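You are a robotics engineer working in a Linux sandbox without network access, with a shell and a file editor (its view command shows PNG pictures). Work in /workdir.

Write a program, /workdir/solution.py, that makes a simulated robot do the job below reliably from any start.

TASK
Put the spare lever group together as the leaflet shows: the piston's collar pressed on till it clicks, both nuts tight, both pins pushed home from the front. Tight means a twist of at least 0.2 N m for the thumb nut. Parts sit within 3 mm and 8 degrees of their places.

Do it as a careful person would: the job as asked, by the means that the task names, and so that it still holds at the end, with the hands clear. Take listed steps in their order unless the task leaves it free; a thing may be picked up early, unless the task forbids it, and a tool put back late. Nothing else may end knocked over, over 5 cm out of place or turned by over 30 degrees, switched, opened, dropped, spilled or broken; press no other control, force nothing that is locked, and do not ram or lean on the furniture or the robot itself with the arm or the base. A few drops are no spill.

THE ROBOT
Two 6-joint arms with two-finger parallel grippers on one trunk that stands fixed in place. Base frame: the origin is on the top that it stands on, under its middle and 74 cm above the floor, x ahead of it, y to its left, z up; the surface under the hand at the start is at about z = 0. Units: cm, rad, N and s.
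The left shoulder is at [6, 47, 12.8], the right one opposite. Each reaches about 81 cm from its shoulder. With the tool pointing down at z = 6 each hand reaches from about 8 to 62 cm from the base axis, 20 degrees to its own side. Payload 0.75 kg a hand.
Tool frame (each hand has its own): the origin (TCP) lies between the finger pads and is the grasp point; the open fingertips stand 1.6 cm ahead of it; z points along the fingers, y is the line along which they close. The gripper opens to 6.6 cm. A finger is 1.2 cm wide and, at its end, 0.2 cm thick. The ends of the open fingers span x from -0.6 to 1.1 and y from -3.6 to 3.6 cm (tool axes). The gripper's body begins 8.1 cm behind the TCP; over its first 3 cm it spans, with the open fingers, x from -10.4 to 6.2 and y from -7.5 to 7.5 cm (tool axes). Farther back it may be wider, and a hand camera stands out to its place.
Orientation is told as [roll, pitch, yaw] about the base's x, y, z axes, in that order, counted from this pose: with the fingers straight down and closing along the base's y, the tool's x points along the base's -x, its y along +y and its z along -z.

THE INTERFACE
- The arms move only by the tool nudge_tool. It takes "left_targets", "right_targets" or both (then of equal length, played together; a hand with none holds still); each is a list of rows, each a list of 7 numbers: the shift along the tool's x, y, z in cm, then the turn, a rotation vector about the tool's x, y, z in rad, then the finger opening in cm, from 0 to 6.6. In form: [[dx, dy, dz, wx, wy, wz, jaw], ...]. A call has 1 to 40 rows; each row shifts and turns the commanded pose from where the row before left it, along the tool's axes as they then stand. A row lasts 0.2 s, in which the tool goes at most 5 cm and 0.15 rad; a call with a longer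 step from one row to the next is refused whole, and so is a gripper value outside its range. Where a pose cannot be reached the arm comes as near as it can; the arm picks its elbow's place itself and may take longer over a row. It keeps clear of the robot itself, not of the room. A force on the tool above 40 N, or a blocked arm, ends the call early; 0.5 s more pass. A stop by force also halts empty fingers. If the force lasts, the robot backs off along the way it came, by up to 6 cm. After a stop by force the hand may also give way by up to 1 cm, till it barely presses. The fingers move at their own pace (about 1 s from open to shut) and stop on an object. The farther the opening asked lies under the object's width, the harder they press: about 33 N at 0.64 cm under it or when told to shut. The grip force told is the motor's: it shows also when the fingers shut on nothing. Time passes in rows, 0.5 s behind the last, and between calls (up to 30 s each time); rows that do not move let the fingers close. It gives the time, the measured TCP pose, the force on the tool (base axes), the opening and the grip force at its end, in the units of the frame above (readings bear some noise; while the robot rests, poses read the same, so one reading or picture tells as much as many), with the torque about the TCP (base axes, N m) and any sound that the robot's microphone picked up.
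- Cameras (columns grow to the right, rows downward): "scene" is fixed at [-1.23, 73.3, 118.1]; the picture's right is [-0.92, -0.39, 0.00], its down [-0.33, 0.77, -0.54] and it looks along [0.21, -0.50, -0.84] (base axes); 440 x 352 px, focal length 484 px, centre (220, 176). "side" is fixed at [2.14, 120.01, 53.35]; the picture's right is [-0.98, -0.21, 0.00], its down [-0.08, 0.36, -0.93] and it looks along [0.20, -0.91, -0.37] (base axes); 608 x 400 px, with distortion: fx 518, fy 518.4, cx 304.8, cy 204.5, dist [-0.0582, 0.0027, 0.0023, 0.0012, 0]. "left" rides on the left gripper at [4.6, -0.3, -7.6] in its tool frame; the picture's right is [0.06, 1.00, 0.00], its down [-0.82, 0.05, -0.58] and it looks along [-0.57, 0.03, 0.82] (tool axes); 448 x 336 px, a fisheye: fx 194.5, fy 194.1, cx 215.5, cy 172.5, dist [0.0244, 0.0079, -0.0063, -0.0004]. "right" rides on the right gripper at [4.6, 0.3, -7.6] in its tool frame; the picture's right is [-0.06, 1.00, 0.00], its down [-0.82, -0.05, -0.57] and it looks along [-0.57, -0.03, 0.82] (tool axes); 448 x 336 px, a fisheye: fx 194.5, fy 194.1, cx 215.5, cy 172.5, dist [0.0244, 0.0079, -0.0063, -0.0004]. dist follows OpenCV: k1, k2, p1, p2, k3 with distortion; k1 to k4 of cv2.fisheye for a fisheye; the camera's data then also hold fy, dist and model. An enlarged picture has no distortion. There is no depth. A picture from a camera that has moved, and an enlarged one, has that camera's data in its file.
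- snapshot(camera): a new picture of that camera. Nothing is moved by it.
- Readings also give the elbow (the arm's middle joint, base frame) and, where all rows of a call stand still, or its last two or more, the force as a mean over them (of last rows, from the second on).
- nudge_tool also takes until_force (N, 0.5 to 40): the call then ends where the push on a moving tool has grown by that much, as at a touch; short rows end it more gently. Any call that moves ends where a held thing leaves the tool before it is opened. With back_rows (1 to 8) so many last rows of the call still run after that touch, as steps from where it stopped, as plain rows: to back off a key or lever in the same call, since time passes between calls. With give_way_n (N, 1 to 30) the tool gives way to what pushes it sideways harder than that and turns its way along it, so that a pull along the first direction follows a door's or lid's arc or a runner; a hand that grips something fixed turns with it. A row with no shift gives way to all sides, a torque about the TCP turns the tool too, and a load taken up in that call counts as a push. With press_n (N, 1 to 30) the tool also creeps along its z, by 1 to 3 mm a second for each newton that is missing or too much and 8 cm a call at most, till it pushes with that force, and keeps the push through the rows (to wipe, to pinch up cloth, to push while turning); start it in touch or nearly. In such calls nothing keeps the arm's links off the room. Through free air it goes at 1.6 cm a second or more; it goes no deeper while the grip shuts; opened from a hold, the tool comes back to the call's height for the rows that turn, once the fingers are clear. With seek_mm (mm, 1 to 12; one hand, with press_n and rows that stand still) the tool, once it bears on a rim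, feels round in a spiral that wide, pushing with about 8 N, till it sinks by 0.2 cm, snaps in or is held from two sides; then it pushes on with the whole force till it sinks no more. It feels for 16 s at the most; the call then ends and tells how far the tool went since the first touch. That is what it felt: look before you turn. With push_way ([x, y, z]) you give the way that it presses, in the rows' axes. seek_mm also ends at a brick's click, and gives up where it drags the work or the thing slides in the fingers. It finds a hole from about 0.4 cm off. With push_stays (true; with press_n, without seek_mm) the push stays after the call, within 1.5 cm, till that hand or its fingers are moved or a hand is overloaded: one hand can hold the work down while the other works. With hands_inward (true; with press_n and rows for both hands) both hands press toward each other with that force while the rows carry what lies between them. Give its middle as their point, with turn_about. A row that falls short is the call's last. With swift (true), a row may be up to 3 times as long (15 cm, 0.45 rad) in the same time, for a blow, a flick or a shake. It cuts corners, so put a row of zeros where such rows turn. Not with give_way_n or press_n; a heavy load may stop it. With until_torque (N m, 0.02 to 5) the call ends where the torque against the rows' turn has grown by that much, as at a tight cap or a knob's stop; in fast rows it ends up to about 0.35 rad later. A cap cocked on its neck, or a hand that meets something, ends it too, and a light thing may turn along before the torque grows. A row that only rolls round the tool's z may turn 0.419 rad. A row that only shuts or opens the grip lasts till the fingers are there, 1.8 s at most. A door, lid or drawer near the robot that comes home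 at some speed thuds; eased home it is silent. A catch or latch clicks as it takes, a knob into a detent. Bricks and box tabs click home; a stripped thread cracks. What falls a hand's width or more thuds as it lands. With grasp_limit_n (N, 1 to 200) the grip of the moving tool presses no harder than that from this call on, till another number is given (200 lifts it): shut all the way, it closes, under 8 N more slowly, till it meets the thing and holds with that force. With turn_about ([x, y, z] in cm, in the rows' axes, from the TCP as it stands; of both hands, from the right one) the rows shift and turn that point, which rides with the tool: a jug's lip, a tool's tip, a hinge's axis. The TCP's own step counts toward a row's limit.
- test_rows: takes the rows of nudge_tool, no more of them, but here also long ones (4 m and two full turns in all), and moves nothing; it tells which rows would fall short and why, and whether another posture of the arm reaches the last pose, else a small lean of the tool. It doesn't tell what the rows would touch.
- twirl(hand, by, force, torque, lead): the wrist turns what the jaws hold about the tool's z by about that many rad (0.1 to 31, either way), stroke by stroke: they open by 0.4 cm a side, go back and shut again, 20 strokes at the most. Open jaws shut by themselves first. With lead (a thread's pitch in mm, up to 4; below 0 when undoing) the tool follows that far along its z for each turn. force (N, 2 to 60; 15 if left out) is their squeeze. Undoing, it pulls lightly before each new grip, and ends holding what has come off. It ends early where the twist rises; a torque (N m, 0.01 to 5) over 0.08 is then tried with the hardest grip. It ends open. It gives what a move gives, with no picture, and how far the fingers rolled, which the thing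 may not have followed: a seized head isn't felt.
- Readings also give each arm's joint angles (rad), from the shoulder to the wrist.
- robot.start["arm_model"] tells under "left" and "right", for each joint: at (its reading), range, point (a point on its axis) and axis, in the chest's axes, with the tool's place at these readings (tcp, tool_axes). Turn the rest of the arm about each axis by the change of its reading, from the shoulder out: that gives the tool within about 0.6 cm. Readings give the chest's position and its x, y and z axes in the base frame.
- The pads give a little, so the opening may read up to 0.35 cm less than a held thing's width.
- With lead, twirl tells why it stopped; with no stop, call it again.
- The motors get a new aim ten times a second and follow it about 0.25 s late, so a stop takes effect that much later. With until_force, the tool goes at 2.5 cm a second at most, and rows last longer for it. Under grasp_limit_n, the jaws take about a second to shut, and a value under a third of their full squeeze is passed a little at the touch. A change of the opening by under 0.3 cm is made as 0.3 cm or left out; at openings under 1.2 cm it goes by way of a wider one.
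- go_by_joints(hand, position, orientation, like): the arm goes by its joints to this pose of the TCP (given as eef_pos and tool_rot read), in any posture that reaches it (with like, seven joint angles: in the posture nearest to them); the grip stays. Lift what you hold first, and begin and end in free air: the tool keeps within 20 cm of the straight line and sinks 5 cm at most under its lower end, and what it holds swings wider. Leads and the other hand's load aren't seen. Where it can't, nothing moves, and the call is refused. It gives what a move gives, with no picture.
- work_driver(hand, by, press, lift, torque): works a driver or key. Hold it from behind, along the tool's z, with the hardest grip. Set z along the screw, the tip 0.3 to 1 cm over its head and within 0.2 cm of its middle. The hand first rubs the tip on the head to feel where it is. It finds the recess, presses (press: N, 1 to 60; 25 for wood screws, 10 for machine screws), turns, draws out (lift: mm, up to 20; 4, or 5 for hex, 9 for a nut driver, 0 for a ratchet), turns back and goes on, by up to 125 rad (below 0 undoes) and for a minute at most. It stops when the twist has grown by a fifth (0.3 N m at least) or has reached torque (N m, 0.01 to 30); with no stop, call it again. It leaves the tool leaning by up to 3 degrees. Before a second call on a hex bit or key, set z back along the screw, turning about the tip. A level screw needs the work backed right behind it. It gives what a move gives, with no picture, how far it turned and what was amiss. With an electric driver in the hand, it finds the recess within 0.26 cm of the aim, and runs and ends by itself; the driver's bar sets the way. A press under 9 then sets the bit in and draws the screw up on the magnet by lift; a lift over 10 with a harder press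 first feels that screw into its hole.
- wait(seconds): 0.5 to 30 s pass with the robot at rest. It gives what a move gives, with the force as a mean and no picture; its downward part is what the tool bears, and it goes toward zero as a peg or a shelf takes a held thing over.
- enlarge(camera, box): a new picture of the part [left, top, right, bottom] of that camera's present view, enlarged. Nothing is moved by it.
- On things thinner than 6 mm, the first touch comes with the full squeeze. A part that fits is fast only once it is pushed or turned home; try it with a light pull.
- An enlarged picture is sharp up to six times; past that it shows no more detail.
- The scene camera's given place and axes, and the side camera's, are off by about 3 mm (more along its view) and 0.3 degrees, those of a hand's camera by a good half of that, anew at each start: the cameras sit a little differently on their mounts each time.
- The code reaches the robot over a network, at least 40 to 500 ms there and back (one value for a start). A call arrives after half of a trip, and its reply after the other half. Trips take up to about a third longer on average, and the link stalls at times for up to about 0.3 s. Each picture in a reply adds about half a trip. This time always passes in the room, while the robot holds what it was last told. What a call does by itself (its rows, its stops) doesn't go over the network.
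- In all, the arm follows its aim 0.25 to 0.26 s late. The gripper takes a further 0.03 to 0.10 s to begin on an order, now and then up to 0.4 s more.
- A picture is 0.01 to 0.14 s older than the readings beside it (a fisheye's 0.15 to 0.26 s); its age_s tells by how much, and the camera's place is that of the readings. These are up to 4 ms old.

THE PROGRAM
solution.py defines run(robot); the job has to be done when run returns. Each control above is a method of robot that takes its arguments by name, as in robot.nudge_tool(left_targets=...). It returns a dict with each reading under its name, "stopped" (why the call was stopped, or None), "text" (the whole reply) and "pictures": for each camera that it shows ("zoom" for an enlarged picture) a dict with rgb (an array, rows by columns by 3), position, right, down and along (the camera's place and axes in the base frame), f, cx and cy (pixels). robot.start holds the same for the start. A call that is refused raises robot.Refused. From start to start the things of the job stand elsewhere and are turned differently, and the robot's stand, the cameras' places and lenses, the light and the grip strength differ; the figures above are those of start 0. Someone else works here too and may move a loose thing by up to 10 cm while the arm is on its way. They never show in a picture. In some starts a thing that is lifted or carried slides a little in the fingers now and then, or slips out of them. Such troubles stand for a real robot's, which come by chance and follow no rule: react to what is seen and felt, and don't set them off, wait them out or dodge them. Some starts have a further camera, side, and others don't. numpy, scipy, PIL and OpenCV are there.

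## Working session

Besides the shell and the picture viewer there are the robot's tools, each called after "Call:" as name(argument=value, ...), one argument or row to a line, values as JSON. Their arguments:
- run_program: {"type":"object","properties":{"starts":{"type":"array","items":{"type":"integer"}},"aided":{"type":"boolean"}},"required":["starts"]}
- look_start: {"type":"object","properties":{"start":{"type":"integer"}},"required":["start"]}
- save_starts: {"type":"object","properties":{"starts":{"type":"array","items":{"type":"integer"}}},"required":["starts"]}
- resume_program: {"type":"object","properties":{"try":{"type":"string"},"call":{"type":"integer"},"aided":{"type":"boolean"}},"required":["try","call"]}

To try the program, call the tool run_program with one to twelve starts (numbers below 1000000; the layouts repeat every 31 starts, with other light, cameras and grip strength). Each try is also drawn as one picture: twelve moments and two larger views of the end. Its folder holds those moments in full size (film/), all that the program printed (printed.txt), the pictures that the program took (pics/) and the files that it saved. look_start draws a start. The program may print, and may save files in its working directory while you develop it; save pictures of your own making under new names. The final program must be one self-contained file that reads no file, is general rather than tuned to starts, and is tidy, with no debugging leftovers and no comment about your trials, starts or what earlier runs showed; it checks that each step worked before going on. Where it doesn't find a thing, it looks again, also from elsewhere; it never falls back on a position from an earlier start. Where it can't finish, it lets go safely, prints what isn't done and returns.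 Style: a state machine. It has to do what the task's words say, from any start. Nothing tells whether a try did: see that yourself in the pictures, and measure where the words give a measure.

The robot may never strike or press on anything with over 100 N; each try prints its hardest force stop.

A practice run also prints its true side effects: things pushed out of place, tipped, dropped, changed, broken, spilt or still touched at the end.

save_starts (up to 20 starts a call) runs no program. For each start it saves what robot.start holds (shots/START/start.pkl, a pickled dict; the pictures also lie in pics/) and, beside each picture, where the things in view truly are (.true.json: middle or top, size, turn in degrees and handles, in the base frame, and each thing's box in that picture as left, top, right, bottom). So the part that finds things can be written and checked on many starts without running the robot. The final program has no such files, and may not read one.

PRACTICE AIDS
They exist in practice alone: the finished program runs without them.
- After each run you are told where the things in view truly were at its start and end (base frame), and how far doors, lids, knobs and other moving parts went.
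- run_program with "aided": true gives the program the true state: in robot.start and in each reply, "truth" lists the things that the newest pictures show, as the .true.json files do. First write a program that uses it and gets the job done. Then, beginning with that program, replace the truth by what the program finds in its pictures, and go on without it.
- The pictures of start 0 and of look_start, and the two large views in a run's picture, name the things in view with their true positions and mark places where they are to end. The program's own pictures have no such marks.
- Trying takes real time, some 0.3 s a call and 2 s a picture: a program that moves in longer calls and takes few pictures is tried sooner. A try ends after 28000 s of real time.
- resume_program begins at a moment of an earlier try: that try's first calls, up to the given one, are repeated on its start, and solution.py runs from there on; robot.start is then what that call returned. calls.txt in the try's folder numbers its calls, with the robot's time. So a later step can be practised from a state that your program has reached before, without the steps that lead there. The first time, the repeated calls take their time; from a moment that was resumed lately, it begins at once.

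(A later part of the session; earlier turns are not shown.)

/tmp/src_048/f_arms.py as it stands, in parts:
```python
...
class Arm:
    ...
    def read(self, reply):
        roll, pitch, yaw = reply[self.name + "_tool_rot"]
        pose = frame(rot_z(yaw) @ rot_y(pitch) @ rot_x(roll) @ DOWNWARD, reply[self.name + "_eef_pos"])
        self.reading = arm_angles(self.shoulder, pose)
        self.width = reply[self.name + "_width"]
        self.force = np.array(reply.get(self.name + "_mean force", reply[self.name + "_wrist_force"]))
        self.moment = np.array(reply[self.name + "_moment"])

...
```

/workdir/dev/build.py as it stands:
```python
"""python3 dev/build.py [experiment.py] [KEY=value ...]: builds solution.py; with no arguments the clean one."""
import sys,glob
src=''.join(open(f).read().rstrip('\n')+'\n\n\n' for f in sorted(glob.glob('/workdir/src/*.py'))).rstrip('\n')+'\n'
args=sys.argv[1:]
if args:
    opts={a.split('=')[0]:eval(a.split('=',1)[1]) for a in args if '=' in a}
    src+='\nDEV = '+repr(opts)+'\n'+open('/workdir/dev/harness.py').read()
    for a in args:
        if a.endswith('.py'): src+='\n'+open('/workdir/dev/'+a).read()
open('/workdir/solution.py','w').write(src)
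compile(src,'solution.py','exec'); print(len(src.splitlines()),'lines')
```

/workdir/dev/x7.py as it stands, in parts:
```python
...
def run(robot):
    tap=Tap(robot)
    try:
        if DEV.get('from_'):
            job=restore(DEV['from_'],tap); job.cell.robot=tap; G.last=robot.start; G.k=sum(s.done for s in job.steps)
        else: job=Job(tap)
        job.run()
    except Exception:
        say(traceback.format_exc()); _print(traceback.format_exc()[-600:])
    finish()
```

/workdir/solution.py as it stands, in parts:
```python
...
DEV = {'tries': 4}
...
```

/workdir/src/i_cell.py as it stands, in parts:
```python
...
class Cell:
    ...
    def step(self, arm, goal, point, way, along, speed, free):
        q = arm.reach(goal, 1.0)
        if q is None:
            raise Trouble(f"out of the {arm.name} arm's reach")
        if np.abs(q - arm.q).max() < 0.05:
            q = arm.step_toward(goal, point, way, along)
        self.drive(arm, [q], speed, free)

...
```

```bash
cd /workdir && python3 - <<'E'
s=open('dev/x7.py').read()
s=s.replace("G.k=sum(s.done for s in job.steps)\n","G.k=sum(s.done for s in job.steps)\n            for s_ in job.steps: s_.__dict__.setdefault('relays',0)\n            if 'ck_t' in DEV['from_']: job.step.troubles+=1; job.state=job.recover\n")
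open('dev/x7.py','w').write(s)
E
python3 dev/build.py x7.py tries=5 stop=1 from_="'/workdir/runs/049_start13/ck_t150.pkl'"; sed -n 1,5p runs/049_start13/calls.txt; sed -n 148,153p runs/049_start13/calls.txt | cut -c1-150
```

```text
2843 lines
1 1.3 s nudge_tool
2 3.4 s nudge_tool
3 3.6 s enlarge
4 5.6 s nudge_tool
5 5.8 s enlarge
148 172.2 s nudge_tool
149 172.4 s enlarge
150 175.5 s nudge_tool
151 176.8 s nudge_tool
152 178.4 s nudge_tool
153 180.3 s nudge_tool
```

Call:
resume_program(
  try="049_start13",
  call=150,
  aided=true,
)

```text
start 13: the program ran to its end; ended at 367 s after 142 calls; force stops 0; side effects: none; picture: runs/050_start13/film.png
truly, at the start (base frame, cm): spare group head middle [40.4, -1.2, 7.9], turned -140.0 degrees; cylinder liner middle [20.6, 3.1, 3.2], turned -56.0 degrees; piston middle [47.5, 25.6, 6.4], turned -84.0 degrees; piston seal middle [38.3, 35.8, 0.4], turned -99.0 degrees; piston seal middle [23.2, 31.4, 0.4], turned 175.0 degrees; spacer ring middle [46.4, 17.0, 0.4], turned 76.0 degrees; cylinder cover middle [24.3, -21.4, 2.3], turned -95.0 degrees; hand lever middle [35.2, -28.9, 3.9], turned -95.0 degrees; cross pin middle [26.4, -31.1, 3.4], turned -95.0 degrees; cross pin middle [26.0, -36.0, 3.4], turned -95.0 degrees; piston collar middle [35.0, 19.5, 0.8], turned 141.0 degrees; thumb nut middle [16.6, -29.8, 1.6], turned -95.0 degrees; thumb nut middle [16.1, -35.8, 1.6], turned -95.0 degrees; crank nut middle [41.6, 48.4, 16.3], turned -90.0 degrees; mill crank middle [41.6, 44.2, 16.3], turned -90.0 degrees; mill hopper middle [41.6, 48.4, 11.5], turned -90.0 degrees
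truly, at the end (base frame, cm): spare group head middle [40.4, -1.2, 7.9], turned -140.0 degrees; cylinder liner middle [43.4, 1.5, 6.4], turned -68.0 degrees; piston middle [47.5, 25.6, 6.4], turned -84.0 degrees; piston seal middle [38.3, 35.8, 0.4], turned -99.0 degrees; piston seal middle [23.2, 31.4, 0.4], turned 175.0 degrees; spacer ring middle [46.4, 17.0, 0.4], turned 76.0 degrees; cylinder cover middle [24.3, -21.4, 2.3], turned -95.0 degrees; hand lever middle [35.2, -28.9, 3.9], turned -95.0 degrees; cross pin middle [26.4, -31.1, 3.4], turned -95.0 degrees; cross pin middle [26.0, -36.0, 3.4], turned -95.0 degrees; piston collar middle [35.0, 19.5, 0.8], turned 141.0 degrees; thumb nut middle [16.6, -29.8, 1.6], turned -95.0 degrees; thumb nut middle [16.1, -35.8, 1.6], turned -95.0 degrees; crank nut middle [41.6, 48.4, 16.3], turned -90.0 degrees; lever group leaflet middle [63.9, -1.7, 13.3], turned -90.0 degrees; mill crank middle [41.6, 44.2, 16.3], turned -90.0 degrees
[161] T: put the liner in: not in its place: liner
[292] Not done: put the piston in; put the first seal on; put the spacer ring on; put the second seal on; put t
calls 292 t 366.3 real 210 cpu 33
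```

```bash
cd /workdir && grep -a -E "PRINT|STATE|PLAN|see liner|spot|haunt" runs/050_start13/log.txt | cut -c1-190 | head -80
```

```text
 150    0.0  STATE recover | put the liner in | real 56 cpu 1
 153  180.3  STATE search | put the liner in | real 57 cpu 1
 154  180.3    seen_at_haunt(left,liner)
 155  180.3       see liner REJECTED score 0.01 n 319 chi 1.0 off [-0.21  0.09  0.03] [ 0.1 -0.   0. ] sd 0.26 err [-4.34 -9.86  0.29] tilt 0.0/87 yaw 0.0/-25.0 cpu 0.1
 156  180.3       see liner REJECTED score 0.08 n 183 chi 11.4 off [-0.98  3.06  0.9 ] [-1.2  0.2  0.1] sd 1.01 err [-4.34 -9.86  0.29] tilt 0.0/87 yaw 0.0/-25.0 cpu 0.3
 157  180.3       see liner REJECTED score 0.03 n 276 chi 0.9 off [-0.24 -0.    0.01] [ 0.1 -0.   0.1] sd 0.26 err [ -4.08 -10.78   0.3 ] tilt 0.0/87 yaw -45.0/-25.0 cpu 0.1
 158  180.3       see liner OK score 0.63 n 27 chi 20.9 off [2.55 3.71 0.73] [-0.6 -1.2 -0.4] sd 1.01 err [  0.33 -11.39   0.29] tilt 1.4/87 yaw -45.1/-25.0 cpu 0.2
 158  180.3  STATE fetch | put the liner in | real 62 cpu 2
 161  188.4  PRINT Trouble while trying to put the liner in: not in its place: liner
 161  188.4  STATE recover | put the liner in | real 65 cpu 2
 161  188.4  STATE search | put the liner in | real 65 cpu 2
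 162  188.4    seen_at_haunt(left,liner)
 162  188.4    spot(left,liner,_)
 162  188.4    spot(left,liner,_)
 164  188.4    seen_at_haunt(right,liner)
 164  188.4    spot(right,liner,_)
 164  188.4    spot(right,liner,_)
 165  188.4    spot(right,liner,_,parts board)
 166  188.4    seen_at_haunt(scene,liner)
 167  188.4       see liner REJECTED score 0.07 n 376 chi 4.8 off [ 0.18 -0.43  0.28] [ 0.1  0.1 -0. ] sd 0.28 err [  0.33 -11.39   0.29] tilt 1.4/87 yaw -45.1/-25.0 cpu 0.1
 168  188.4       see liner REJECTED score 0.08 n 376 chi 1.2 off [ 0.05 -0.5   0.53] [ 1.4  0.2 -0.4] sd 1.02 err [  0.33 -11.39   0.29] tilt 1.4/87 yaw -45.1/-25.0 cpu 0.2
 168  188.4    spot(scene,liner,_)
 168  188.4    spot(scene,liner,_)
 169  188.4    spot(scene,liner,_,parts board)
 170  188.4    seen_at_haunt(side,liner)
 171  188.4       see liner REJECTED score 0.05 n 464 chi 15.7 off [ 0.39 -0.51  0.42] [ 0.  -0.1  0.1] sd 0.28 err [  0.33 -11.39   0.29] tilt 1.4/87 yaw -45.1/-25.0 cpu 0.3
 172  188.4       see liner REJECTED score 0.13 n 461 chi 10.0 off [ 2.7  -0.25  0.45] [-2.1 -1.5  0.7] sd 1.02 err [  0.33 -11.39   0.29] tilt 1.4/87 yaw -45.1/-25.0 cpu 0.4
 172  188.4    spot(side,liner,_)
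 172  188.4    spot(side,liner,_)
 173  188.4    spot(side,liner,_,parts board)
 178  204.6    seen_at_haunt(left,liner)
 178  204.6    spot(left,liner,_)
 178  204.6    spot(left,liner,_)
 181  204.6    seen_at_haunt(scene,liner)
 182  204.6       see liner REJECTED score 0.02 n 376 chi 0.8 off [ 0.24  0.01 -0.01] [-0.1  0.1 -0.1] sd 0.28 err [  0.33 -11.39   0.29] tilt 1.4/87 yaw -45.1/-25.0 cpu 0.1
 183  204.6       see liner REJECTED score 0.05 n 380 chi 3.0 off [-0.97  0.91 -0.99] [-0.4  0.8 -0.6] sd 1.02 err [  0.33 -11.39   0.29] tilt 1.4/87 yaw -45.1/-25.0 cpu 0.2
 183  204.6    spot(scene,liner,_)
 183  204.6    spot(scene,liner,_)
 184  204.6    spot(scene,liner,_,parts board)
 189  213.5    seen_at_haunt(left,liner)
 189  213.5    spot(left,liner,_)
 189  213.5    spot(left,liner,_)
 197  220.9    seen_at_haunt(left,liner)
 197  220.9    spot(left,liner,_)
 197  220.9    spot(left,liner,_)
 199  220.9    seen_at_haunt(scene,liner)
 200  220.9       see liner REJECTED score 0.02 n 376 chi 0.2 off [ 0.05  0.01 -0.01] [ 0.2 -0.   0. ] sd 0.28 err [  0.33 -11.39   0.29] tilt 1.4/87 yaw -45.1/-25.0 cpu 0.1
 201  220.9       see liner REJECTED score 0.08 n 372 chi 12.0 off [-2.53 -1.49  1.53] [ 1.6  0.5 -1.2] sd 1.02 err [  0.33 -11.39   0.29] tilt 1.4/87 yaw -45.1/-25.0 cpu 0.2
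 201  220.9    spot(scene,liner,_)
 201  220.9    spot(scene,liner,_)
 202  220.9    spot(scene,liner,_,parts board)
 209  232.7    seen_at_haunt(left,liner)
 210  232.7       see liner REJECTED score 0.01 n 256 chi 0.1 off [ 0.06 -0.    0.  ] [ 0. -0. -0.] sd 0.25 err [  0.33 -11.39   0.29] tilt 1.4/87 yaw -45.1/-25.0 cpu 0.1
 211  232.7       see liner REJECTED score 0.01 n 251 chi 2.3 off [-1.23  0.38  0.26] [0.4 1.1 0.7] sd 1.01 err [  0.33 -11.39   0.29] tilt 1.4/87 yaw -45.1/-25.0 cpu 0.3
 211  232.7    spot(left,liner,_)
 211  232.7    spot(left,liner,_)
 217  242.9    seen_at_haunt(left,liner)
 217  242.9    spot(left,liner,_)
 217  242.9    spot(left,liner,_)
 218  242.9       see liner NONE
 221  242.9    seen_at_haunt(scene,liner)
 222  242.9       see liner REJECTED score 0.09 n 376 chi 2.5 off [ 0.3  -0.23  0.16] [-0.   0.1 -0.1] sd 0.28 err [  0.33 -11.39   0.29] tilt 1.4/87 yaw -45.1/-25.0 cpu 0.1
 223  242.9       see liner REJECTED score 0.10 n 378 chi 3.9 off [ 1.85  0.03 -0.05] [-1.4  0.4 -0. ] sd 1.02 err [  0.33 -11.39   0.29] tilt 1.4/87 yaw -45.1/-25.0 cpu 0.2
 223  242.9    spot(scene,liner,_)
 223  242.9    spot(scene,liner,_)
 224  242.9    spot(scene,liner,_,parts board)
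 228  252.5    seen_at_haunt(left,liner)
 229  252.5       see liner REJECTED score 0.01 n 184 chi 0.7 off [-0.03  0.15  0.09] [-0.   0.1 -0. ] sd 0.25 err [  0.33 -11.39   0.29] tilt 1.4/87 yaw -45.1/-25.0 cpu 0.1
 230  252.5       see liner REJECTED score 0.14 n 56 chi 7.1 off [1.15 1.93 1.34] [-1.2  0.1 -0.3] sd 1.01 err [  0.33 -11.39   0.29] tilt 1.4/87 yaw -45.1/-25.0 cpu 0.2
 230  252.5    spot(left,liner,_)
 230  252.5    spot(left,liner,_)
 231  252.5       see liner OK score 0.60 n 485 chi 21.9 off [-0.03  0.18 -0.22] [-0.2 -0.3 -0.2] sd 5.00 err [-0.15 -0.08 -0.01] tilt 87.3/87 yaw 157.0/-25.0 cpu 0.1
 231  252.5  STATE fetch | put the liner in | real 139 cpu 25
 236  267.6      see liner OK score 0.50 n 427 chi 5.4 off [0.14 0.08 0.23] [ 0.3 -0.4  0.1] sd 0.13 err [-0.09 -0.3  -0.02] tilt 87.3/87 yaw 156.7/-25.0 cpu 0.3
 238  270.3      see liner OK score 0.45 n 438 chi 2.5 off [0.03 0.01 0.02] [-0.5 -0.3 -0. ] sd 0.11 err [-0.07 -0.32 -0.02] tilt 87.4/87 yaw 156.7/-25.0 cpu 0.3
 248  284.9     see liner OK score 0.39 n 472 chi 2.5 off [-0.02 -0.07  0.19] [-0.2 -0.3  0.1] sd 0.16 err [-0.03 -0.32  0.  ] tilt 87.7/87 yaw -173.8/-36.0 cpu 0.4
 248  284.9  PLAN left cost 0.35 grip 0.01 RELAY
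 248  284.9  STATE fit | put the liner in | real 157 cpu 29
 252  295.6     see liner OK score 0.52 n 485 chi 0.5 off [ 0.01 -0.02  0.02] [-0.3  0.2 -0. ] sd 0.08 err [-0.08 -0.22 -0.02] tilt 0.4/0 yaw -120.4/-49.0 cpu 0.3
 259  306.4     see liner OK score 0.57 n 671 chi 0.5 off [ 0.07 -0.13  0.07] [0.1 0.  0. ] sd 0.35 err [-0.07 -0.29 -0.  ] tilt 0.0/0 yaw -120.0/-48.0 cpu 0.4
```

View /workdir/runs/050_start13/film.png

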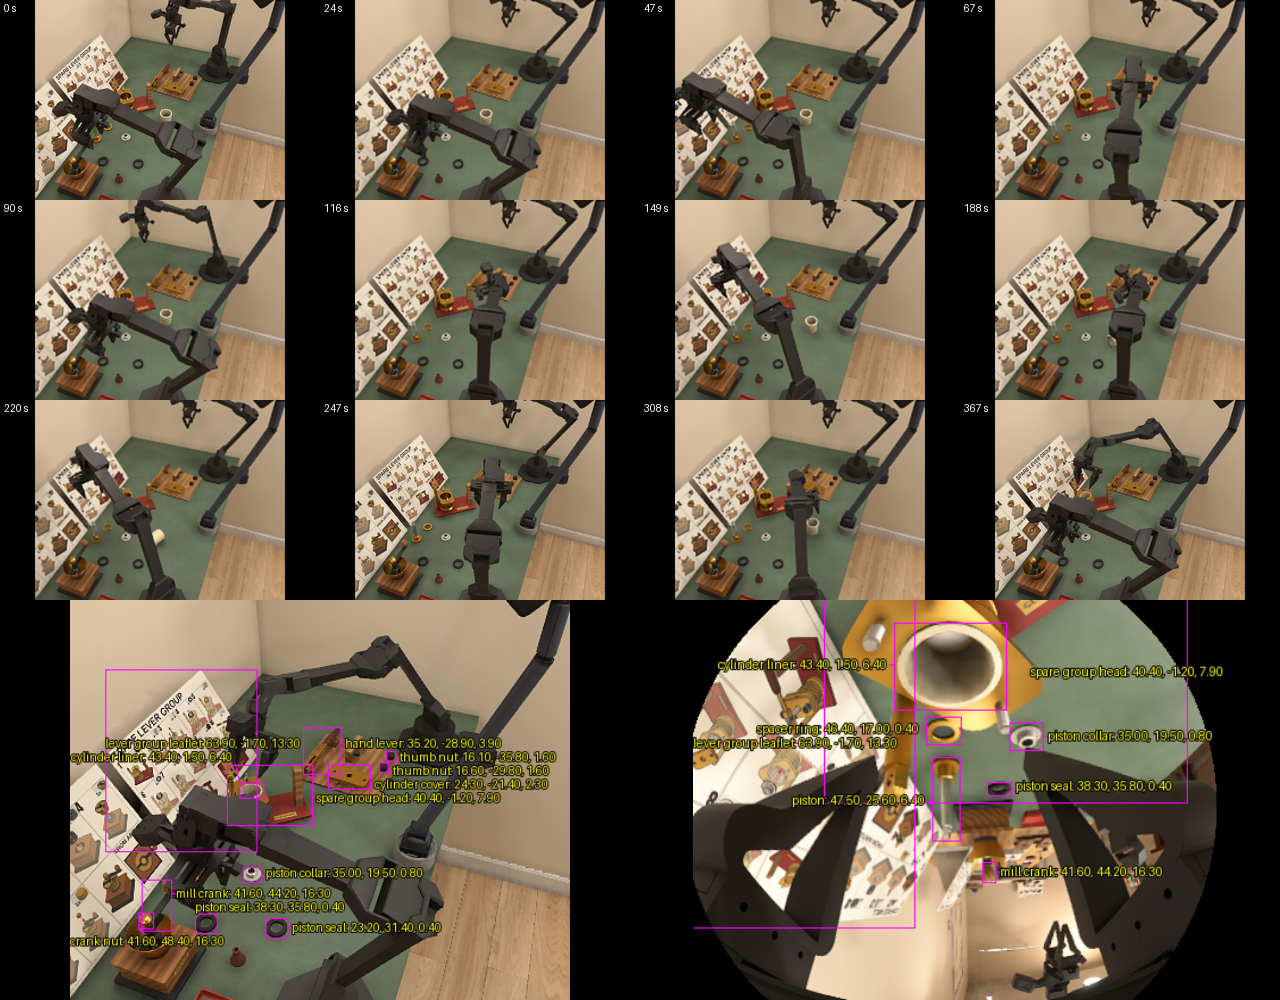

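```bash
cd /workdir && cat src/h_views.py && grep -n "TIPPED\|def lying_on\|def stands_up\|def rest_of" -A3 src/c_parts.py | head -60; cat dev/off.py; grep -a -n "rate \|spot" runs/050_start13/log.txt | sed -n 1,80p | cut -c1-140
```

```text
# ---------------------------------------------------------------- what stands out from the table

def grid(*ranges):
    return np.stack(np.meshgrid(*(np.arange(*r) for r in ranges), indexing="ij"), -1).astype(float)


WORK_AREA = grid((2, 56.1, 0.5), (-52, 52.1, 0.5), (0, 1)).reshape(-1, 3)
TALLEST = 19.5  # of the things on the table, but for leaflets and walls
LEAFLET_SLOPE = 0.28  # a leaflet that stands on the table leans back by at least this much


def hues(rgb):
    """How green, how warm and how bright each pixel is."""
    r, g, b = np.log(cv2.GaussianBlur(rgb.astype(np.float32), (0, 0), 0.6) + 3).transpose(2, 0, 1)
    return np.dstack([g - (r + b) / 2, r - b, g])


class View:
    """A picture, with the pixels that show the bare table, dark things, and anything but the robot."""

    def __init__(self, picture, camera, robot_solids):
        self.picture, self.camera = picture, camera
        self.reading = camera.holder and camera.holder.reading.copy()
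        self.open = ~self.covered(robot_solids, 2)
        if camera.holder:
            tips = picture.project(carry(inv(camera.pose), [PINCH + (0, s * camera.holder.width / 2, 0) for s in (-1, 1)]))
            v, u = np.indices(self.open.shape)
            margin = 0.03 * picture.f[0]
            between = (u > tips[0, 0] + margin) & (u < tips[1, 0] - margin) & (v < picture.centre[1] + 0.5 * picture.f[0])
            self.open &= between | (v < tips[:, 1].min() - margin)
        hue = hues(picture.rgb)
        if camera.table_hue is None:
            seen = self.sample(hue, WORK_AREA[::7])[self.sample(self.open, WORK_AREA[::7])]
            near = (seen[:, 0] > 0.07) & (seen[:, 0] < 0.25) & (seen[:, 1] < 0.8)
            for _ in range(3):
                camera.table_hue = np.median(seen[near], 0) if near.any() else None
                near = near.any() and (np.abs(seen - camera.table_hue) < (0.05, 0.12, 0.6)).all(1)
        off = hue - (9.0 if camera.table_hue is None else camera.table_hue)
        unlike = (off[..., 0] / 0.06) ** 2 + (off[..., 1] / 0.16) ** 2
        like = ((unlike < 0.5) & (np.abs(off[..., 2]) < 0.7)).astype(np.float32)
        shade = cv2.GaussianBlur(off[..., 2].astype(np.float32) * like, (0, 0), 9) / (cv2.GaussianBlur(like, (0, 0), 9) + 0.01)
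        lighter = off[..., 2] - shade
        self.table = unlike + (lighter / 0.42) ** 2 < 1
        self.dark = ~self.table & (lighter < -0.1) & (off[..., 1] < 0.3 + 0.3 * lighter ** 2)

    def pose(self):
        """Where the camera was, by what is known now."""
        arm = self.camera.holder
        return arm.pose_at(self.reading + arm.offsets) @ self.camera.pose if arm else self.camera.pose

    def sample(self, image, points):
        """The image's values at points of the base frame; zero for those outside the picture."""
        local = carry(inv(self.pose()), points)
        uv = self.picture.project(local)
        inside = self.picture.shows(uv, 1) & (local[..., 2] > 1)
        u, v = np.moveaxis(np.round(uv * inside[..., None]).astype(int), -1, 0)
        return image[v, u] * inside.reshape(inside.shape + (1,) * (image.ndim - 2))

    def covered(self, solids, margin):
        """The pixels that these solids cover."""
        image, back = np.zeros(self.picture.rgb.shape[:2], np.uint8), inv(self.pose())
        for solid in solids:
            points = carry(back, solid_skin(solid, 3.0))
            uv = self.picture.project(points[points[:, 2] > 0.2 * np.linalg.norm(points, axis=1)])
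            if len(uv) > 2:
                cv2.fillConvexPoly(image, cv2.convexHull(np.round(uv).astype(np.int32)), 1)
        return cv2.dilate(image, np.ones((2 * margin + 1,) * 2)) > 0

    def marks(self, kind):
        """The pixels that may show a part of this kind."""
        if kind in (SEAL, NUT):
            return self.dark
        return ~self.table & ~self.dark if kind is SPACER else ~self.table

    def lacks(self, thing):
        """Whether the bare table shows where a thing is believed to stand."""
        points = thing.points()
        seen = self.sample(self.open, points)
        bare = self.sample(cv2.erode(self.table.astype(np.uint8), np.ones((3, 3))) > 0, points)
        return seen.mean() > 0.5 and bare[seen].mean() > (0.15 if thing.kind in (HEAD, BOARD) else 0.5)

    def likely_poses(self, kind, rest, spots, taken, count):
        """Poses at which a thing in its pose of `rest` is all marked, with little that is marked round its foot."""
        marks, usable = self.marks(kind), self.open & ~taken
        play = max(1, round(0.3 * self.picture.f[0] / max(self.pose()[2, 3], 40.0)))
        wide = cv2.dilate(marks.astype(np.uint8), np.ones((2 * play + 1,) * 2)) > 0
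        body = carry(rest, kind.points)
        inner = body[np.random.default_rng(0).permutation(len(body))[:60]]
        foot = body[body[:, 2] < body[:, 2].min() + 1.3] * (1, 1, 0)
        ways = np.array([rot_z(a)[:, 0] for a in np.arange(24) * math.pi / 12])
        rim = np.array([foot[r > r.max() - 0.02].mean(0) for r in ways @ foot.T]) + ways
        span = 0.0 if stands_up(rest) and kind.symmetry != 1 and kind is not COVER else math.pi * (1 if kind is COVER else 2)
        spots = spots[::1 if kind.radius < 10 else 3]
        spots = spots[self.sample(wide & usable, spots + inner[np.argmin(np.linalg.norm(inner, axis=1))])]
        eye, rated = self.pose()[:3, 3], []
        for yaw in np.arange(0, span + 0.01, 1.1 / min(kind.radius, 11.0)):
            R, here = rot_z(yaw).T, spots
            for point in inner[:12] @ R:
                here = here[~self.sample(self.open & ~wide, here + point)]
            here = here[self.sample(usable, here[:, None] + inner[:12] @ R).mean(1) > 0.6]
            sight = eye - here
            facing = -(sight @ (ways @ R).T) * body[:, 2].max() < sight[:, 2:]
            bare = (self.sample(usable & ~marks, here[:, None] + rim @ R) & facing).sum(1) / facing.sum(1)
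            here, bare = here[bare > 0.35], bare[bare > 0.35]
            seen = self.sample(usable, here[:, None] + inner @ R)
            filled = (self.sample(wide, here[:, None] + inner @ R) & seen).sum(1) / (seen.sum(1) + 0.5)
            score = filled ** 4 * bare
            rated += [(score[i], flat(*here[i], yaw) @ rest) for i in np.argsort(-score)[:20 if span else 400]]
        picked = []
        for score, pose in sorted(rated, key=lambda r: -r[0]):
            if len(picked) < count and score > 0.3 and all(
                    np.linalg.norm(carry(pose, inner) - carry(other, inner), axis=1).mean() > max(2.2, 0.4 * kind.radius)
                    for other in picked):
                picked.append(pose)
        return picked

    def overlap(self, kind, pose, others):
        """How well the marked pixels at and round a thing match its outline, from 0 to 1."""
        eye, body = self.pose()[:3, 3], carry(pose, kind.points)
        shadow = eye + (body - eye) * eye[2] / np.maximum(eye[2] - body[:, 2:], 5.0)
        pitch = max(0.15, np.ptp(shadow, axis=0).max() / 90)
        spots = grid(*((low - 1.5, high + 1.5, pitch) for low, high in zip(shadow.min(0)[:2], shadow.max(0))), (0, 1))[:, :, 0]
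        local = carry(inv(pose), spots.reshape(-1, 3))
        inside = np.any([s.hides(carry(inv(pose), eye), local, 1.01) for s in kind.body], 0).reshape(spots.shape[:2])
        near = (ndimage.distance_transform_edt(~inside) * pitch < 1.3) & self.sample(self.open & ~others, spots)
        marked = self.sample(self.marks(kind), spots) & near
        return (inside & marked).sum() / max((inside & near | marked).sum(), 1)


class Unsurveyed:
    """Before the table has been seen, something tall may stand anywhere on it."""

    @staticmethod
    def distance(points):
        return outside(points[:, 2] - TALLEST, 14.0 - points[:, 0])


class Clutter:
    """The things that are no part of the job, as the space that no view shows to be empty."""

    LOW, HIGH = np.array([4.0, -66.0, 0.0]), np.array([74.0, 66.0, 29.0])

    def __init__(self, views, known):
        cells = grid(*zip(self.LOW, self.HIGH))
        empty = np.zeros(cells.shape[:3], bool)
        for view in views:
            bare = ndimage.distance_transform_edt(view.table & view.open) / view.picture.f[0]
            empty |= view.sample(bare, cells) * np.linalg.norm(cells - view.pose()[:3, 3], axis=-1) > 0.6
        foreign = sum(view.sample(~view.table & view.open & ~view.covered(known, 3), cells[:, :, 0]) * 1 for view in views)
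        apart = Room(known, table=False).distance(cells[:, :, 0].reshape(-1, 3)).reshape(foreign.shape) > 2.0
        foot = ndimage.binary_opening(~empty[:, :, 0] & (foreign >= 2) & apart, np.ones((2, 2)))
        standing = foot[:, :, None] & (np.cumsum(empty, 2) == 0)
        walls = ndimage.maximum_filter(ndimage.uniform_filter(foot * 1.0, 19, mode="nearest") > 0.88, 25)
        towers = ndimage.binary_opening(standing[:, :, 9] & ~walls, np.ones((4, 4)))
        overhang = (ndimage.distance_transform_edt(~towers) < 5.5) & towers.any() & apart
        hanging = ndimage.binary_opening(~empty & overhang[:, :, None] & (cells[..., 2] > 8), np.ones((2, 2, 2)))
        leaning = np.dstack([np.roll(foot, int(z * LEAFLET_SLOPE), 0) for z in cells[0, 0, :, 2]])
        self.solid = np.where(walls[:, :, None], standing & leaning, standing & (cells[..., 2] <= TALLEST))
        self.solid |= hanging & (cells[..., 2] <= TALLEST) & (leaning | ~standing | ~walls[:, :, None])
        self.field = ndimage.distance_transform_edt(~self.solid) - 0.5

    def distance(self, points):
        inside = np.clip(points, self.LOW, self.HIGH - 1)
        near = ndimage.map_coordinates(self.field, (inside - self.LOW).T, order=1)
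        return np.maximum(near, np.hypot(np.maximum(near, 0), np.linalg.norm(points - inside, axis=1)) - 0.01)
179:def lying_on(low_rim, high_rim):
180-    """The pose in which a turned part lies on two of its rims, each given by its radius and its z."""
181-    R = rot_y(math.atan2(high_rim[1] - low_rim[1], high_rim[0] - low_rim[0])) @ rot_z(math.pi / 2)
182-    return frame(R, UP * (R[2] @ (0, low_rim[0], -low_rim[1])))
--
185:TIPPED = {LINER: lying_on((2.715, 0.15), (3.0, 6.1)), PISTON: lying_on((2.35, 0.78), (0.795, 10.93))}
186-
187-
188:def stands_up(pose):
189-    return pose[2, 2] > 0.9
190-
191-
192:def rest_of(kind):
193-    """How a part lies on a level top."""
194-    return {PIN: shift(z=0.69) @ ALONG_X, LEVER: shift(z=0.8) @ frame(rot_y(-0.02))}.get(kind, np.eye(4))
195-
"""Offline planning on saved starts."""
import sys,glob,json,pickle,time
src=''.join(open(f).read()+'\n\n' for f in sorted(glob.glob('/workdir/src/*.py')))
DEV={'draw':0}
exec(compile(src,'src','exec')); exec(open('/workdir/dev/harness.py').read())
G.log=open('/tmp/off.log','w')
class Fake:
    def __init__(s,i): s.start=pickle.load(open(f'/workdir/shots/{i}/start.pkl','rb'))
def truths(i):
    return list({(t['name'],tuple(t['centre'])):t for f in glob.glob(f'/workdir/shots/{i}/pics/*.true.json') for t in json.load(open(f))['things']}.values())
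def load_pic(path):
    d=json.load(open(path+'.json')); d['rgb']=np.array(Image.open(path+'.png').convert('RGB')); return d
40: 162  188.4    spot(left,liner,_)
42: 162  188.4    spot(left,liner,_)
43: 163  188.4        rate left liner [ 55.1  -11.13] 0.15 edges 0.21
48: 164  188.4    spot(right,liner,_)
50: 164  188.4    spot(right,liner,_)
52: 165  188.4    spot(right,liner,_,parts board)
53: 165  188.4        rate right liner [ 30.07 -37.51] 0.08 edges 0.16
54: 165  188.4        rate right liner [ 17.31 -36.5 ] 0.05 edges 0.12
55: 165  188.4        rate right liner [ 25.29 -37.13] 0.07 edges 0.15
56: 165  188.4        rate right liner [ 20.1  -36.72] 0.04 edges 0.11
57: 165  188.4        rate right liner [ 22.89 -36.94] 0.05 edges 0.11
64: 168  188.4    spot(scene,liner,_)
66: 168  188.4    spot(scene,liner,_)
68: 169  188.4    spot(scene,liner,_,parts board)
75: 172  188.4    spot(side,liner,_)
77: 172  188.4    spot(side,liner,_)
79: 173  188.4    spot(side,liner,_,parts board)
90: 178  204.6    spot(left,liner,_)
92: 178  204.6    spot(left,liner,_)
93: 179  204.6        rate left liner [19.3  13.82] 0.34 edges 0.36
94: 180  204.6        rate left liner [21.84 19.36] 0.36 edges 0.40
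101: 183  204.6    spot(scene,liner,_)
103: 183  204.6    spot(scene,liner,_)
105: 184  204.6    spot(scene,liner,_,parts board)
106: 184  204.6        rate scene liner [ 15.62 -17.11] 0.09 edges 0.13
107: 184  204.6        rate scene liner [ 31.61 -17.97] 0.11 edges 0.17
108: 184  204.6        rate scene liner [ 15.15 -23.1 ] 0.08 edges 0.14
109: 184  204.6        rate scene liner [ 15.37 -20.3 ] 0.06 edges 0.09
110: 184  204.6        rate scene liner [ 14.68 -29.08] 0.09 edges 0.16
122: 189  213.5    spot(left,liner,_)
124: 189  213.5    spot(left,liner,_)
139: 197  220.9    spot(left,liner,_)
141: 197  220.9    spot(left,liner,_)
142: 198  220.9        rate left liner [55.57 12.78] 0.21 edges 0.32
149: 201  220.9    spot(scene,liner,_)
151: 201  220.9    spot(scene,liner,_)
153: 202  220.9    spot(scene,liner,_,parts board)
154: 202  220.9        rate scene liner [ 15.62 -17.11] 0.08 edges 0.12
155: 202  220.9        rate scene liner [ 31.6  -17.96] 0.10 edges 0.13
156: 202  220.9        rate scene liner [ 15.15 -23.09] 0.09 edges 0.15
157: 202  220.9        rate scene liner [ 15.37 -20.3 ] 0.08 edges 0.11
158: 202  220.9        rate scene liner [ 14.68 -29.08] 0.09 edges 0.16
174: 211  232.7    spot(left,liner,_)
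176: 211  232.7    spot(left,liner,_)
177: 212  232.7        rate left liner [55.11 28.42] 0.18 edges 0.26
188: 217  242.9    spot(left,liner,_)
190: 217  242.9    spot(left,liner,_)
191: 218  242.9        rate left liner [19.14 13.67] 0.47 edges 0.51
192: 218  242.9        rate left piston [19.14 13.67] 0.05 edges 0.11
193: 218  242.9        rate left seal [19.14 13.67] 0.00 edges 0.22
194: 218  242.9        rate left spacer ring [19.14 13.67] 0.02 edges 0.09
195: 218  242.9        rate left collar [19.14 13.67] 0.07 edges 0.15
197: 219  242.9        rate left liner [55.12 32.83] 0.00 edges 0.00
198: 220  242.9        rate left liner [55.33 26.55] 0.00 edges 0.00
205: 223  242.9    spot(scene,liner,_)
207: 223  242.9    spot(scene,liner,_)
209: 224  242.9    spot(scene,liner,_,parts board)
210: 224  242.9        rate scene liner [ 14.68 -29.08] 0.11 edges 0.18
222: 230  252.5    spot(left,liner,_)
224: 230  252.5    spot(left,liner,_)
225: 231  252.5        rate left liner [19.43 13.52] 0.59 edges 0.60
226: 231  252.5        rate left piston [19.43 13.52] 0.06 edges 0.11
227: 231  252.5        rate left seal [19.43 13.52] 0.00 edges 0.11
228: 231  252.5        rate left spacer ring [19.43 13.52] 0.04 edges 0.11
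229: 231  252.5        rate left collar [19.43 13.52] 0.06 edges 0.12
```

```bash
cd /workdir && ls runs/050_start13/pics | sed -n 1,200p | tr '\n' ' ' | cut -c1-2500; echo; grep -a -n "rate left liner \[19" -B3 runs/050_start13/log.txt | cut -c1-120 | head -30; sed -n 60,175p src/c_parts.py
```

```text
181_left.json 181_left.png 182_zoom.json 182_zoom.png 183_zoom.json 183_zoom.png 184_zoom.json 184_zoom.png 185_zoom.json 185_zoom.png 189_left.json 189_left.png 190_left.json 190_left.png 191_zoom.json 191_zoom.png 192_right.json 192_right.png 193_zoom.json 193_zoom.png 194_scene.json 194_scene.png 195_zoom.json 195_zoom.png 196_zoom.json 196_zoom.png 197_zoom.json 197_zoom.png 198_side.json 198_side.png 199_zoom.json 199_zoom.png 200_zoom.json 200_zoom.png 201_zoom.json 201_zoom.png 205_zoom.json 205_zoom.png 206_zoom.json 206_zoom.png 207_left.json 207_left.png 208_zoom.json 208_zoom.png 209_zoom.json 209_zoom.png 210_scene.json 210_scene.png 211_zoom.json 211_zoom.png 212_zoom.json 212_zoom.png 213_zoom.json 213_zoom.png 215_zoom.json 215_zoom.png 216_zoom.json 216_zoom.png 217_zoom.json 217_zoom.png 218_left.json 218_left.png 222_zoom.json 222_zoom.png 223_zoom.json 223_zoom.png 224_zoom.json 224_zoom.png 225_zoom.json 225_zoom.png 226_zoom.json 226_zoom.png 227_left.json 227_left.png 228_zoom.json 228_zoom.png 229_scene.json 229_scene.png 230_zoom.json 230_zoom.png 231_zoom.json 231_zoom.png 232_zoom.json 232_zoom.png 235_zoom.json 235_zoom.png 236_zoom.json 236_zoom.png 237_zoom.json 237_zoom.png 238_zoom.json 238_zoom.png 239_left.json 239_left.png 240_zoom.json 240_zoom.png 241_zoom.json 241_zoom.png 242_zoom.json 242_zoom.png 246_zoom.json 246_zoom.png 247_zoom.json 247_zoom.png 248_left.json 248_left.png 249_zoom.json 249_zoom.png 250_zoom.json 250_zoom.png 251_zoom.json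 251_zoom.png 252_scene.json 252_scene.png 253_zoom.json 253_zoom.png 254_zoom.json 254_zoom.png 255_zoom.json 255_zoom.png 257_zoom.json 257_zoom.png 258_zoom.json 258_zoom.png 259_left.json 259_left.png 260_zoom.json 260_zoom.png 261_zoom.json 261_zoom.png 262_zoom.json 262_zoom.png 266_left.json 266_left.png 268_zoom.json 268_zoom.png 270_zoom.json 270_zoom.png 281_zoom.json 281_zoom.png 284_left.json 284_left.png 286_zoom.json 286_zoom.png 293_zoom.json 293_zoom.png 299_right.json 299_right.png 302_zoom.json 302_zoom.png 304_zoom.json 304_zoom.png 310_zoom.json 310_zoom.png 313_right.json 313_right.png 315_zoom.json 315_zoom.png 317_zoom.json 317_zoom.png 330_zoom.json 330_zoom.png 

90- 178  204.6    spot(left,liner,_)
91- 178  204.6     -> False
92- 178  204.6    spot(left,liner,_)
93: 179  204.6        rate left liner [19.3  13.82] 0.34 edges 0.36
--
188- 217  242.9    spot(left,liner,_)
189- 217  242.9     -> False
190- 217  242.9    spot(left,liner,_)
191: 218  242.9        rate left liner [19.14 13.67] 0.47 edges 0.51
--
222- 230  252.5    spot(left,liner,_)
223- 230  252.5     -> False
224- 230  252.5    spot(left,liner,_)
225: 231  252.5        rate left liner [19.43 13.52] 0.59 edges 0.60
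            across = outside(local[:, 0] - x + corner, local[:, 1] - y + corner) - corner
            across = np.where(hole > 0, np.maximum(across, hole - np.hypot(local[:, 0], local[:, 1])), across)
            nearest = np.minimum(nearest, outside(across, local[:, 2] - z).min(0))
        return nearest


def outside(a, b):
    """The signed distance to the quadrant in which a and b are both below zero."""
    return np.hypot(np.maximum(a, 0), np.maximum(b, 0)) + np.minimum(np.maximum(a, b), 0)


# ---------------------------------------------------------------- the parts, each in its own frame

class Kind:
    """A kind of part: the shapes that show, the solids to keep clear of, and its symmetry about z (0: round)."""

    def __init__(self, name, body, solids, symmetry, kg=0.1):
        self.name, self.body, self.solids, self.symmetry, self.kg = name, body, solids, symmetry, kg
        self.points = np.vstack([solid_skin(s, 0.9) for s in solids])
        self.low, self.high = self.points.min(0), self.points.max(0)
        self.middle = (self.low + self.high) / 2
        self.radius = float(np.linalg.norm(self.points - self.middle, axis=1).max())


ALONG_X, ALONG_Y = frame(rot_y(math.pi / 2)), frame(rot_x(-math.pi / 2))
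FRONT = np.array([0.0, -1.0, 0.0])  # the side of the head's label, and of the pins' heads on the board
POST_X, STUD_Y, STUD_TOP, PIVOT_Z, ROD_TOP = -4.8, 4.6, 11.52, 14.8, 15.8


def tongue(x, hole_z):
    """The flat end with a cross hole that the post and the piston rod have."""
    flats = outline(x - 0.68, x + 0.68, -0.4, 0.4)
    return [prism(flats, hole_z - 0.8, hole_z + 0.68, holes=[((x, 0, hole_z), (0, 1, 0), 0.435)]),
            prism(flats, hole_z + 0.68, hole_z + 1, top=outline(x - 0.5, x + 0.5, -0.22, 0.22), draw="ts"),
            bore(0.343, 0.08, -0.4, 0.4, shift(x, 0, hole_z) @ ALONG_Y)]


def ring(inner, outer, c, squash=0.0):
    """A ring with chamfers, squashed along its y by a share of its width."""
    return [Lathe([(inner, c), (inner, 0.8 - c), (inner + c, 0.8), (outer - c, 0.8), (outer, 0.8 - c), (outer, c),
                   (outer - c, 0), (inner + c, 0), (inner, c)], np.diag([1, 1 - squash, 1, 1]),
                  walls=(4,), mute=(6, 7, 8))]


def seal_body(width=4.8):
    return ring(1.45, 2.4, 0.08, max(0.0, 1 - (width + 0.05) / 4.8))


def cheek(y0, y1):
    pivots = (0.0, POST_X)
    return [prism(outline(-6.0, 2.6, -0.8, 0.8, 0.27, 2), y0, y1, ALONG_Y,
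                  holes=[((x, 0, 0), (0, 0, 1), 0.435) for x in pivots]),
            *(bore(0.344, 0.08, y0, y1, shift(x) @ ALONG_Y) for x in pivots)]


HEAD = Kind(
    "group head",
    [box(-6.56, 14.58, -5.35, 5.35, 0, 1.2),
     box(4.8, 10.86, -4.31, -2.9, 1.1, 1.22, draw="t"),
     Lathe([(3.9, 1.2), (3.9, 2.24), (3.4, 2.74), (3.4, 8.12)], mute=(0, 2, 3), walls=()),
     prism(outline(-3.5, 3.5, -5.8, 5.8, 1.58), 8.12, 9.12, holes=[((0, 0, 0), (0, 0, 1), 2.865)]),
     Lathe([(2.855, 9.12), (2.745, 9.01), (2.745, 3.0)], mute=(2,), walls=()),
     *(Lathe([(0.38, 9.12), (0.38, STUD_TOP - 0.08), (0.3, STUD_TOP), (0, STUD_TOP)], shift(0, y))
       for y in (STUD_Y, -STUD_Y)),
     Lathe([(0.795, 1.2), (0.795, 14.0), (0, 14.0)], shift(POST_X), mute=(0,)),
     *tongue(POST_X, PIVOT_Z),
     box(11.55, 13.51, -1.27, 1.27, 1.2, 13.58)],
    [block(-6.56, 14.58, -5.35, 5.35, 0, 1.2), column(3.9, 1.2, 8.12, 2.745),
     block(-3.5, 3.5, -5.8, 5.8, 8.12, 9.12, 1.58, 2.745),
     column(0.38, 9.12, STUD_TOP, at=shift(0, STUD_Y)), column(0.38, 9.12, STUD_TOP, at=shift(0, -STUD_Y)),
     column(0.8, 1.2, 14.0, at=shift(POST_X)), block(POST_X - 0.68, POST_X + 0.68, -0.4, 0.4, 14.0, ROD_TOP),
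     block(11.55, 13.51, -1.27, 1.27, 1.2, 13.58)], 1)
BOARD_BLOCKS = [(-11.5, 11.5, -13, 13, 0, 0.8), (1, 10, 0, 2.03, 0.8, 4.82), (-9.52, -2.56, 7.34, 10.71, 0.8, 3.03),
                (6, 8.48, 7.34, 10.71, 0.8, 2.75), (-10, -3.05, -0.37, 0.37, 0.8, 1.8), (-10, -3.05, -5.37, -4.63, 0.8, 1.8)]
BOARD = Kind("parts board", [box(*b) for b in BOARD_BLOCKS], [block(*b) for b in BOARD_BLOCKS], 1)
LINER = Kind(
    "liner",
    [Lathe([(2.42, 0), (2.42, 6.27), (2.55, 6.4), (3.0, 6.4), (3.0, 6.1), (2.715, 6.1), (2.715, 0.15), (2.565, 0),
            (2.42, 0)], walls=(3, 5), mute=(7, 8))],
    [column(2.715, 0, 6.1, 2.42), column(3.0, 6.1, 6.4, 2.42)], 0)
PISTON = Kind(
    "piston",
    [Lathe([(0, 0), (2.35, 0), (2.35, 0.78), (1.39, 0.78), (1.39, 2.98), (1.19, 3.18), (0.795, 3.18)]),
     Lathe([(0.795, 3.18), (0.795, 10.93), (0.725, 11.0), (0, 11.0)], mute=(0,)),
     *tongue(0, 11.8)],
    [column(2.35, 0, 0.8), column(1.39, 0.8, 3.2), column(0.8, 3.2, 11.0), block(-0.68, 0.68, -0.4, 0.4, 11.0, 12.8)], 2)
SEAL = Kind("seal", seal_body(), [column(2.4, 0, 0.8, 1.45)], 0)
SPACER = Kind("spacer ring", ring(1.43, 2.3, 0.087), [column(2.3, 0, 0.8, 1.43)], 0)
COLLAR = Kind(
    "collar",
    [Lathe([(0.828, 0), (0.828, 1.6), (1.25, 1.6), (1.35, 1.5), (1.35, 0.4), (2.2, 0.4), (2.2, 0), (0.828, 0)],
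           walls=(3, 5), mute=(7,))],
    [column(2.2, 0, 0.4, 0.83), column(1.35, 0.4, 1.6, 0.83)], 0)
COVER_HOLES = [(0, 0.845), (STUD_Y, 0.454), (-STUD_Y, 0.454)]
COVER = Kind(
    "cover",
    [prism(outline(-2.9, 2.9, -5.8, 5.8, 1.39), 0, 1, holes=[((0, y, 0), (0, 0, 1), r + 0.125) for y, r in COVER_HOLES]),
     *(bore(r, 0.115, 0, 1, shift(0, y)) for y, r in COVER_HOLES)],
    [block(-2.9, 2.9, -5.8, 5.8, 0, 1, 1.39, 0.845)], 2, kg=0.54)
NUT = Kind("thumb nut", [Lathe([(0, 0), (1.28, 0), (1.25, 1.53), (0, 1.53)])], [column(1.3, 0, 1.6)], 0)
LEVER = Kind(
    "lever",
    [*cheek(0.44, 0.84), *cheek(-0.84, -0.44), box(-4.08, -3.52, -0.44, 0.44, -0.8, 0.8),
     box(0.73, 2.6, -0.44, 0.44, -0.8, 0.8), Lathe([(0.48, 2.6), (0.48, 8.02)], ALONG_X),
     Lathe([(0, 8.02), (0.77, 8.02), (1.08, 9.19), (1.08, 16.02), (0.68, 16.84), (0, 16.84)], ALONG_X, mute=(2, 3))],
    [block(-6.0, 2.6, -0.84, 0.84, -0.8, 0.8), column(0.48, 2.6, 8.02, at=ALONG_X),
     column(1.1, 8.02, 16.84, at=ALONG_X)], 1)
PIN = Kind(
    "pin",
    [Lathe([(0, -1.6), (0.61, -1.6), (0.69, -1.52), (0.69, 0), (0.3, 0)], mute=(2,)),
     Lathe([(0.3, 0), (0.3, 2.2), (0.12, 2.5), (0, 2.5)], mute=(0, 1))],
    [column(0.69, -1.6, 0), column(0.3, 0, 2.5)], 0)

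# Where the board keeps its parts.
ON_BOARD = [(COVER, shift(-6.54, -2.49, 1.8)), (LEVER, shift(-5.35, 9.03, 3.9)),
            (PIN, shift(2.97, -0.05, 3.37) @ ALONG_Y), (PIN, shift(8.0, -0.05, 3.37) @ ALONG_Y)]
```

```bash
cd /workdir && python3 dev/mont.py /tmp/m.png 3 440 runs/050_start13/pics/207_left.png runs/050_start13/pics/210_scene.png runs/050_start13/pics/229_scene.png runs/050_start13/pics/208_zoom.png runs/050_start13/v0231.jpg runs/050_start13/v0158.jpg; cat dev/mont.py
```

```text
import sys
from PIL import Image, ImageDraw
def mont(files,out,cols=3,size=560,rot=False):
    ims=[Image.open(f).convert('RGB') if isinstance(f,str) else Image.fromarray(f) for f in files]
    rows=(len(ims)+cols-1)//cols
    o=Image.new('RGB',(cols*size,rows*size))
    for i,im in enumerate(ims):
        s=size/max(im.size); im=im.resize((int(im.width*s),int(im.height*s)),Image.LANCZOS)
        if rot: im=im.rotate(180)
        ImageDraw.Draw(im).text((3,3),files[i].split('/')[-1] if isinstance(files[i],str) else str(i),fill=(255,255,0))
        o.paste(im,((i%cols)*size,(i//cols)*size))
    o.save(out)
if __name__=='__main__':
    mont(sys.argv[4:],sys.argv[1],int(sys.argv[2]),abs(int(sys.argv[3])),int(sys.argv[3])<0)
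```

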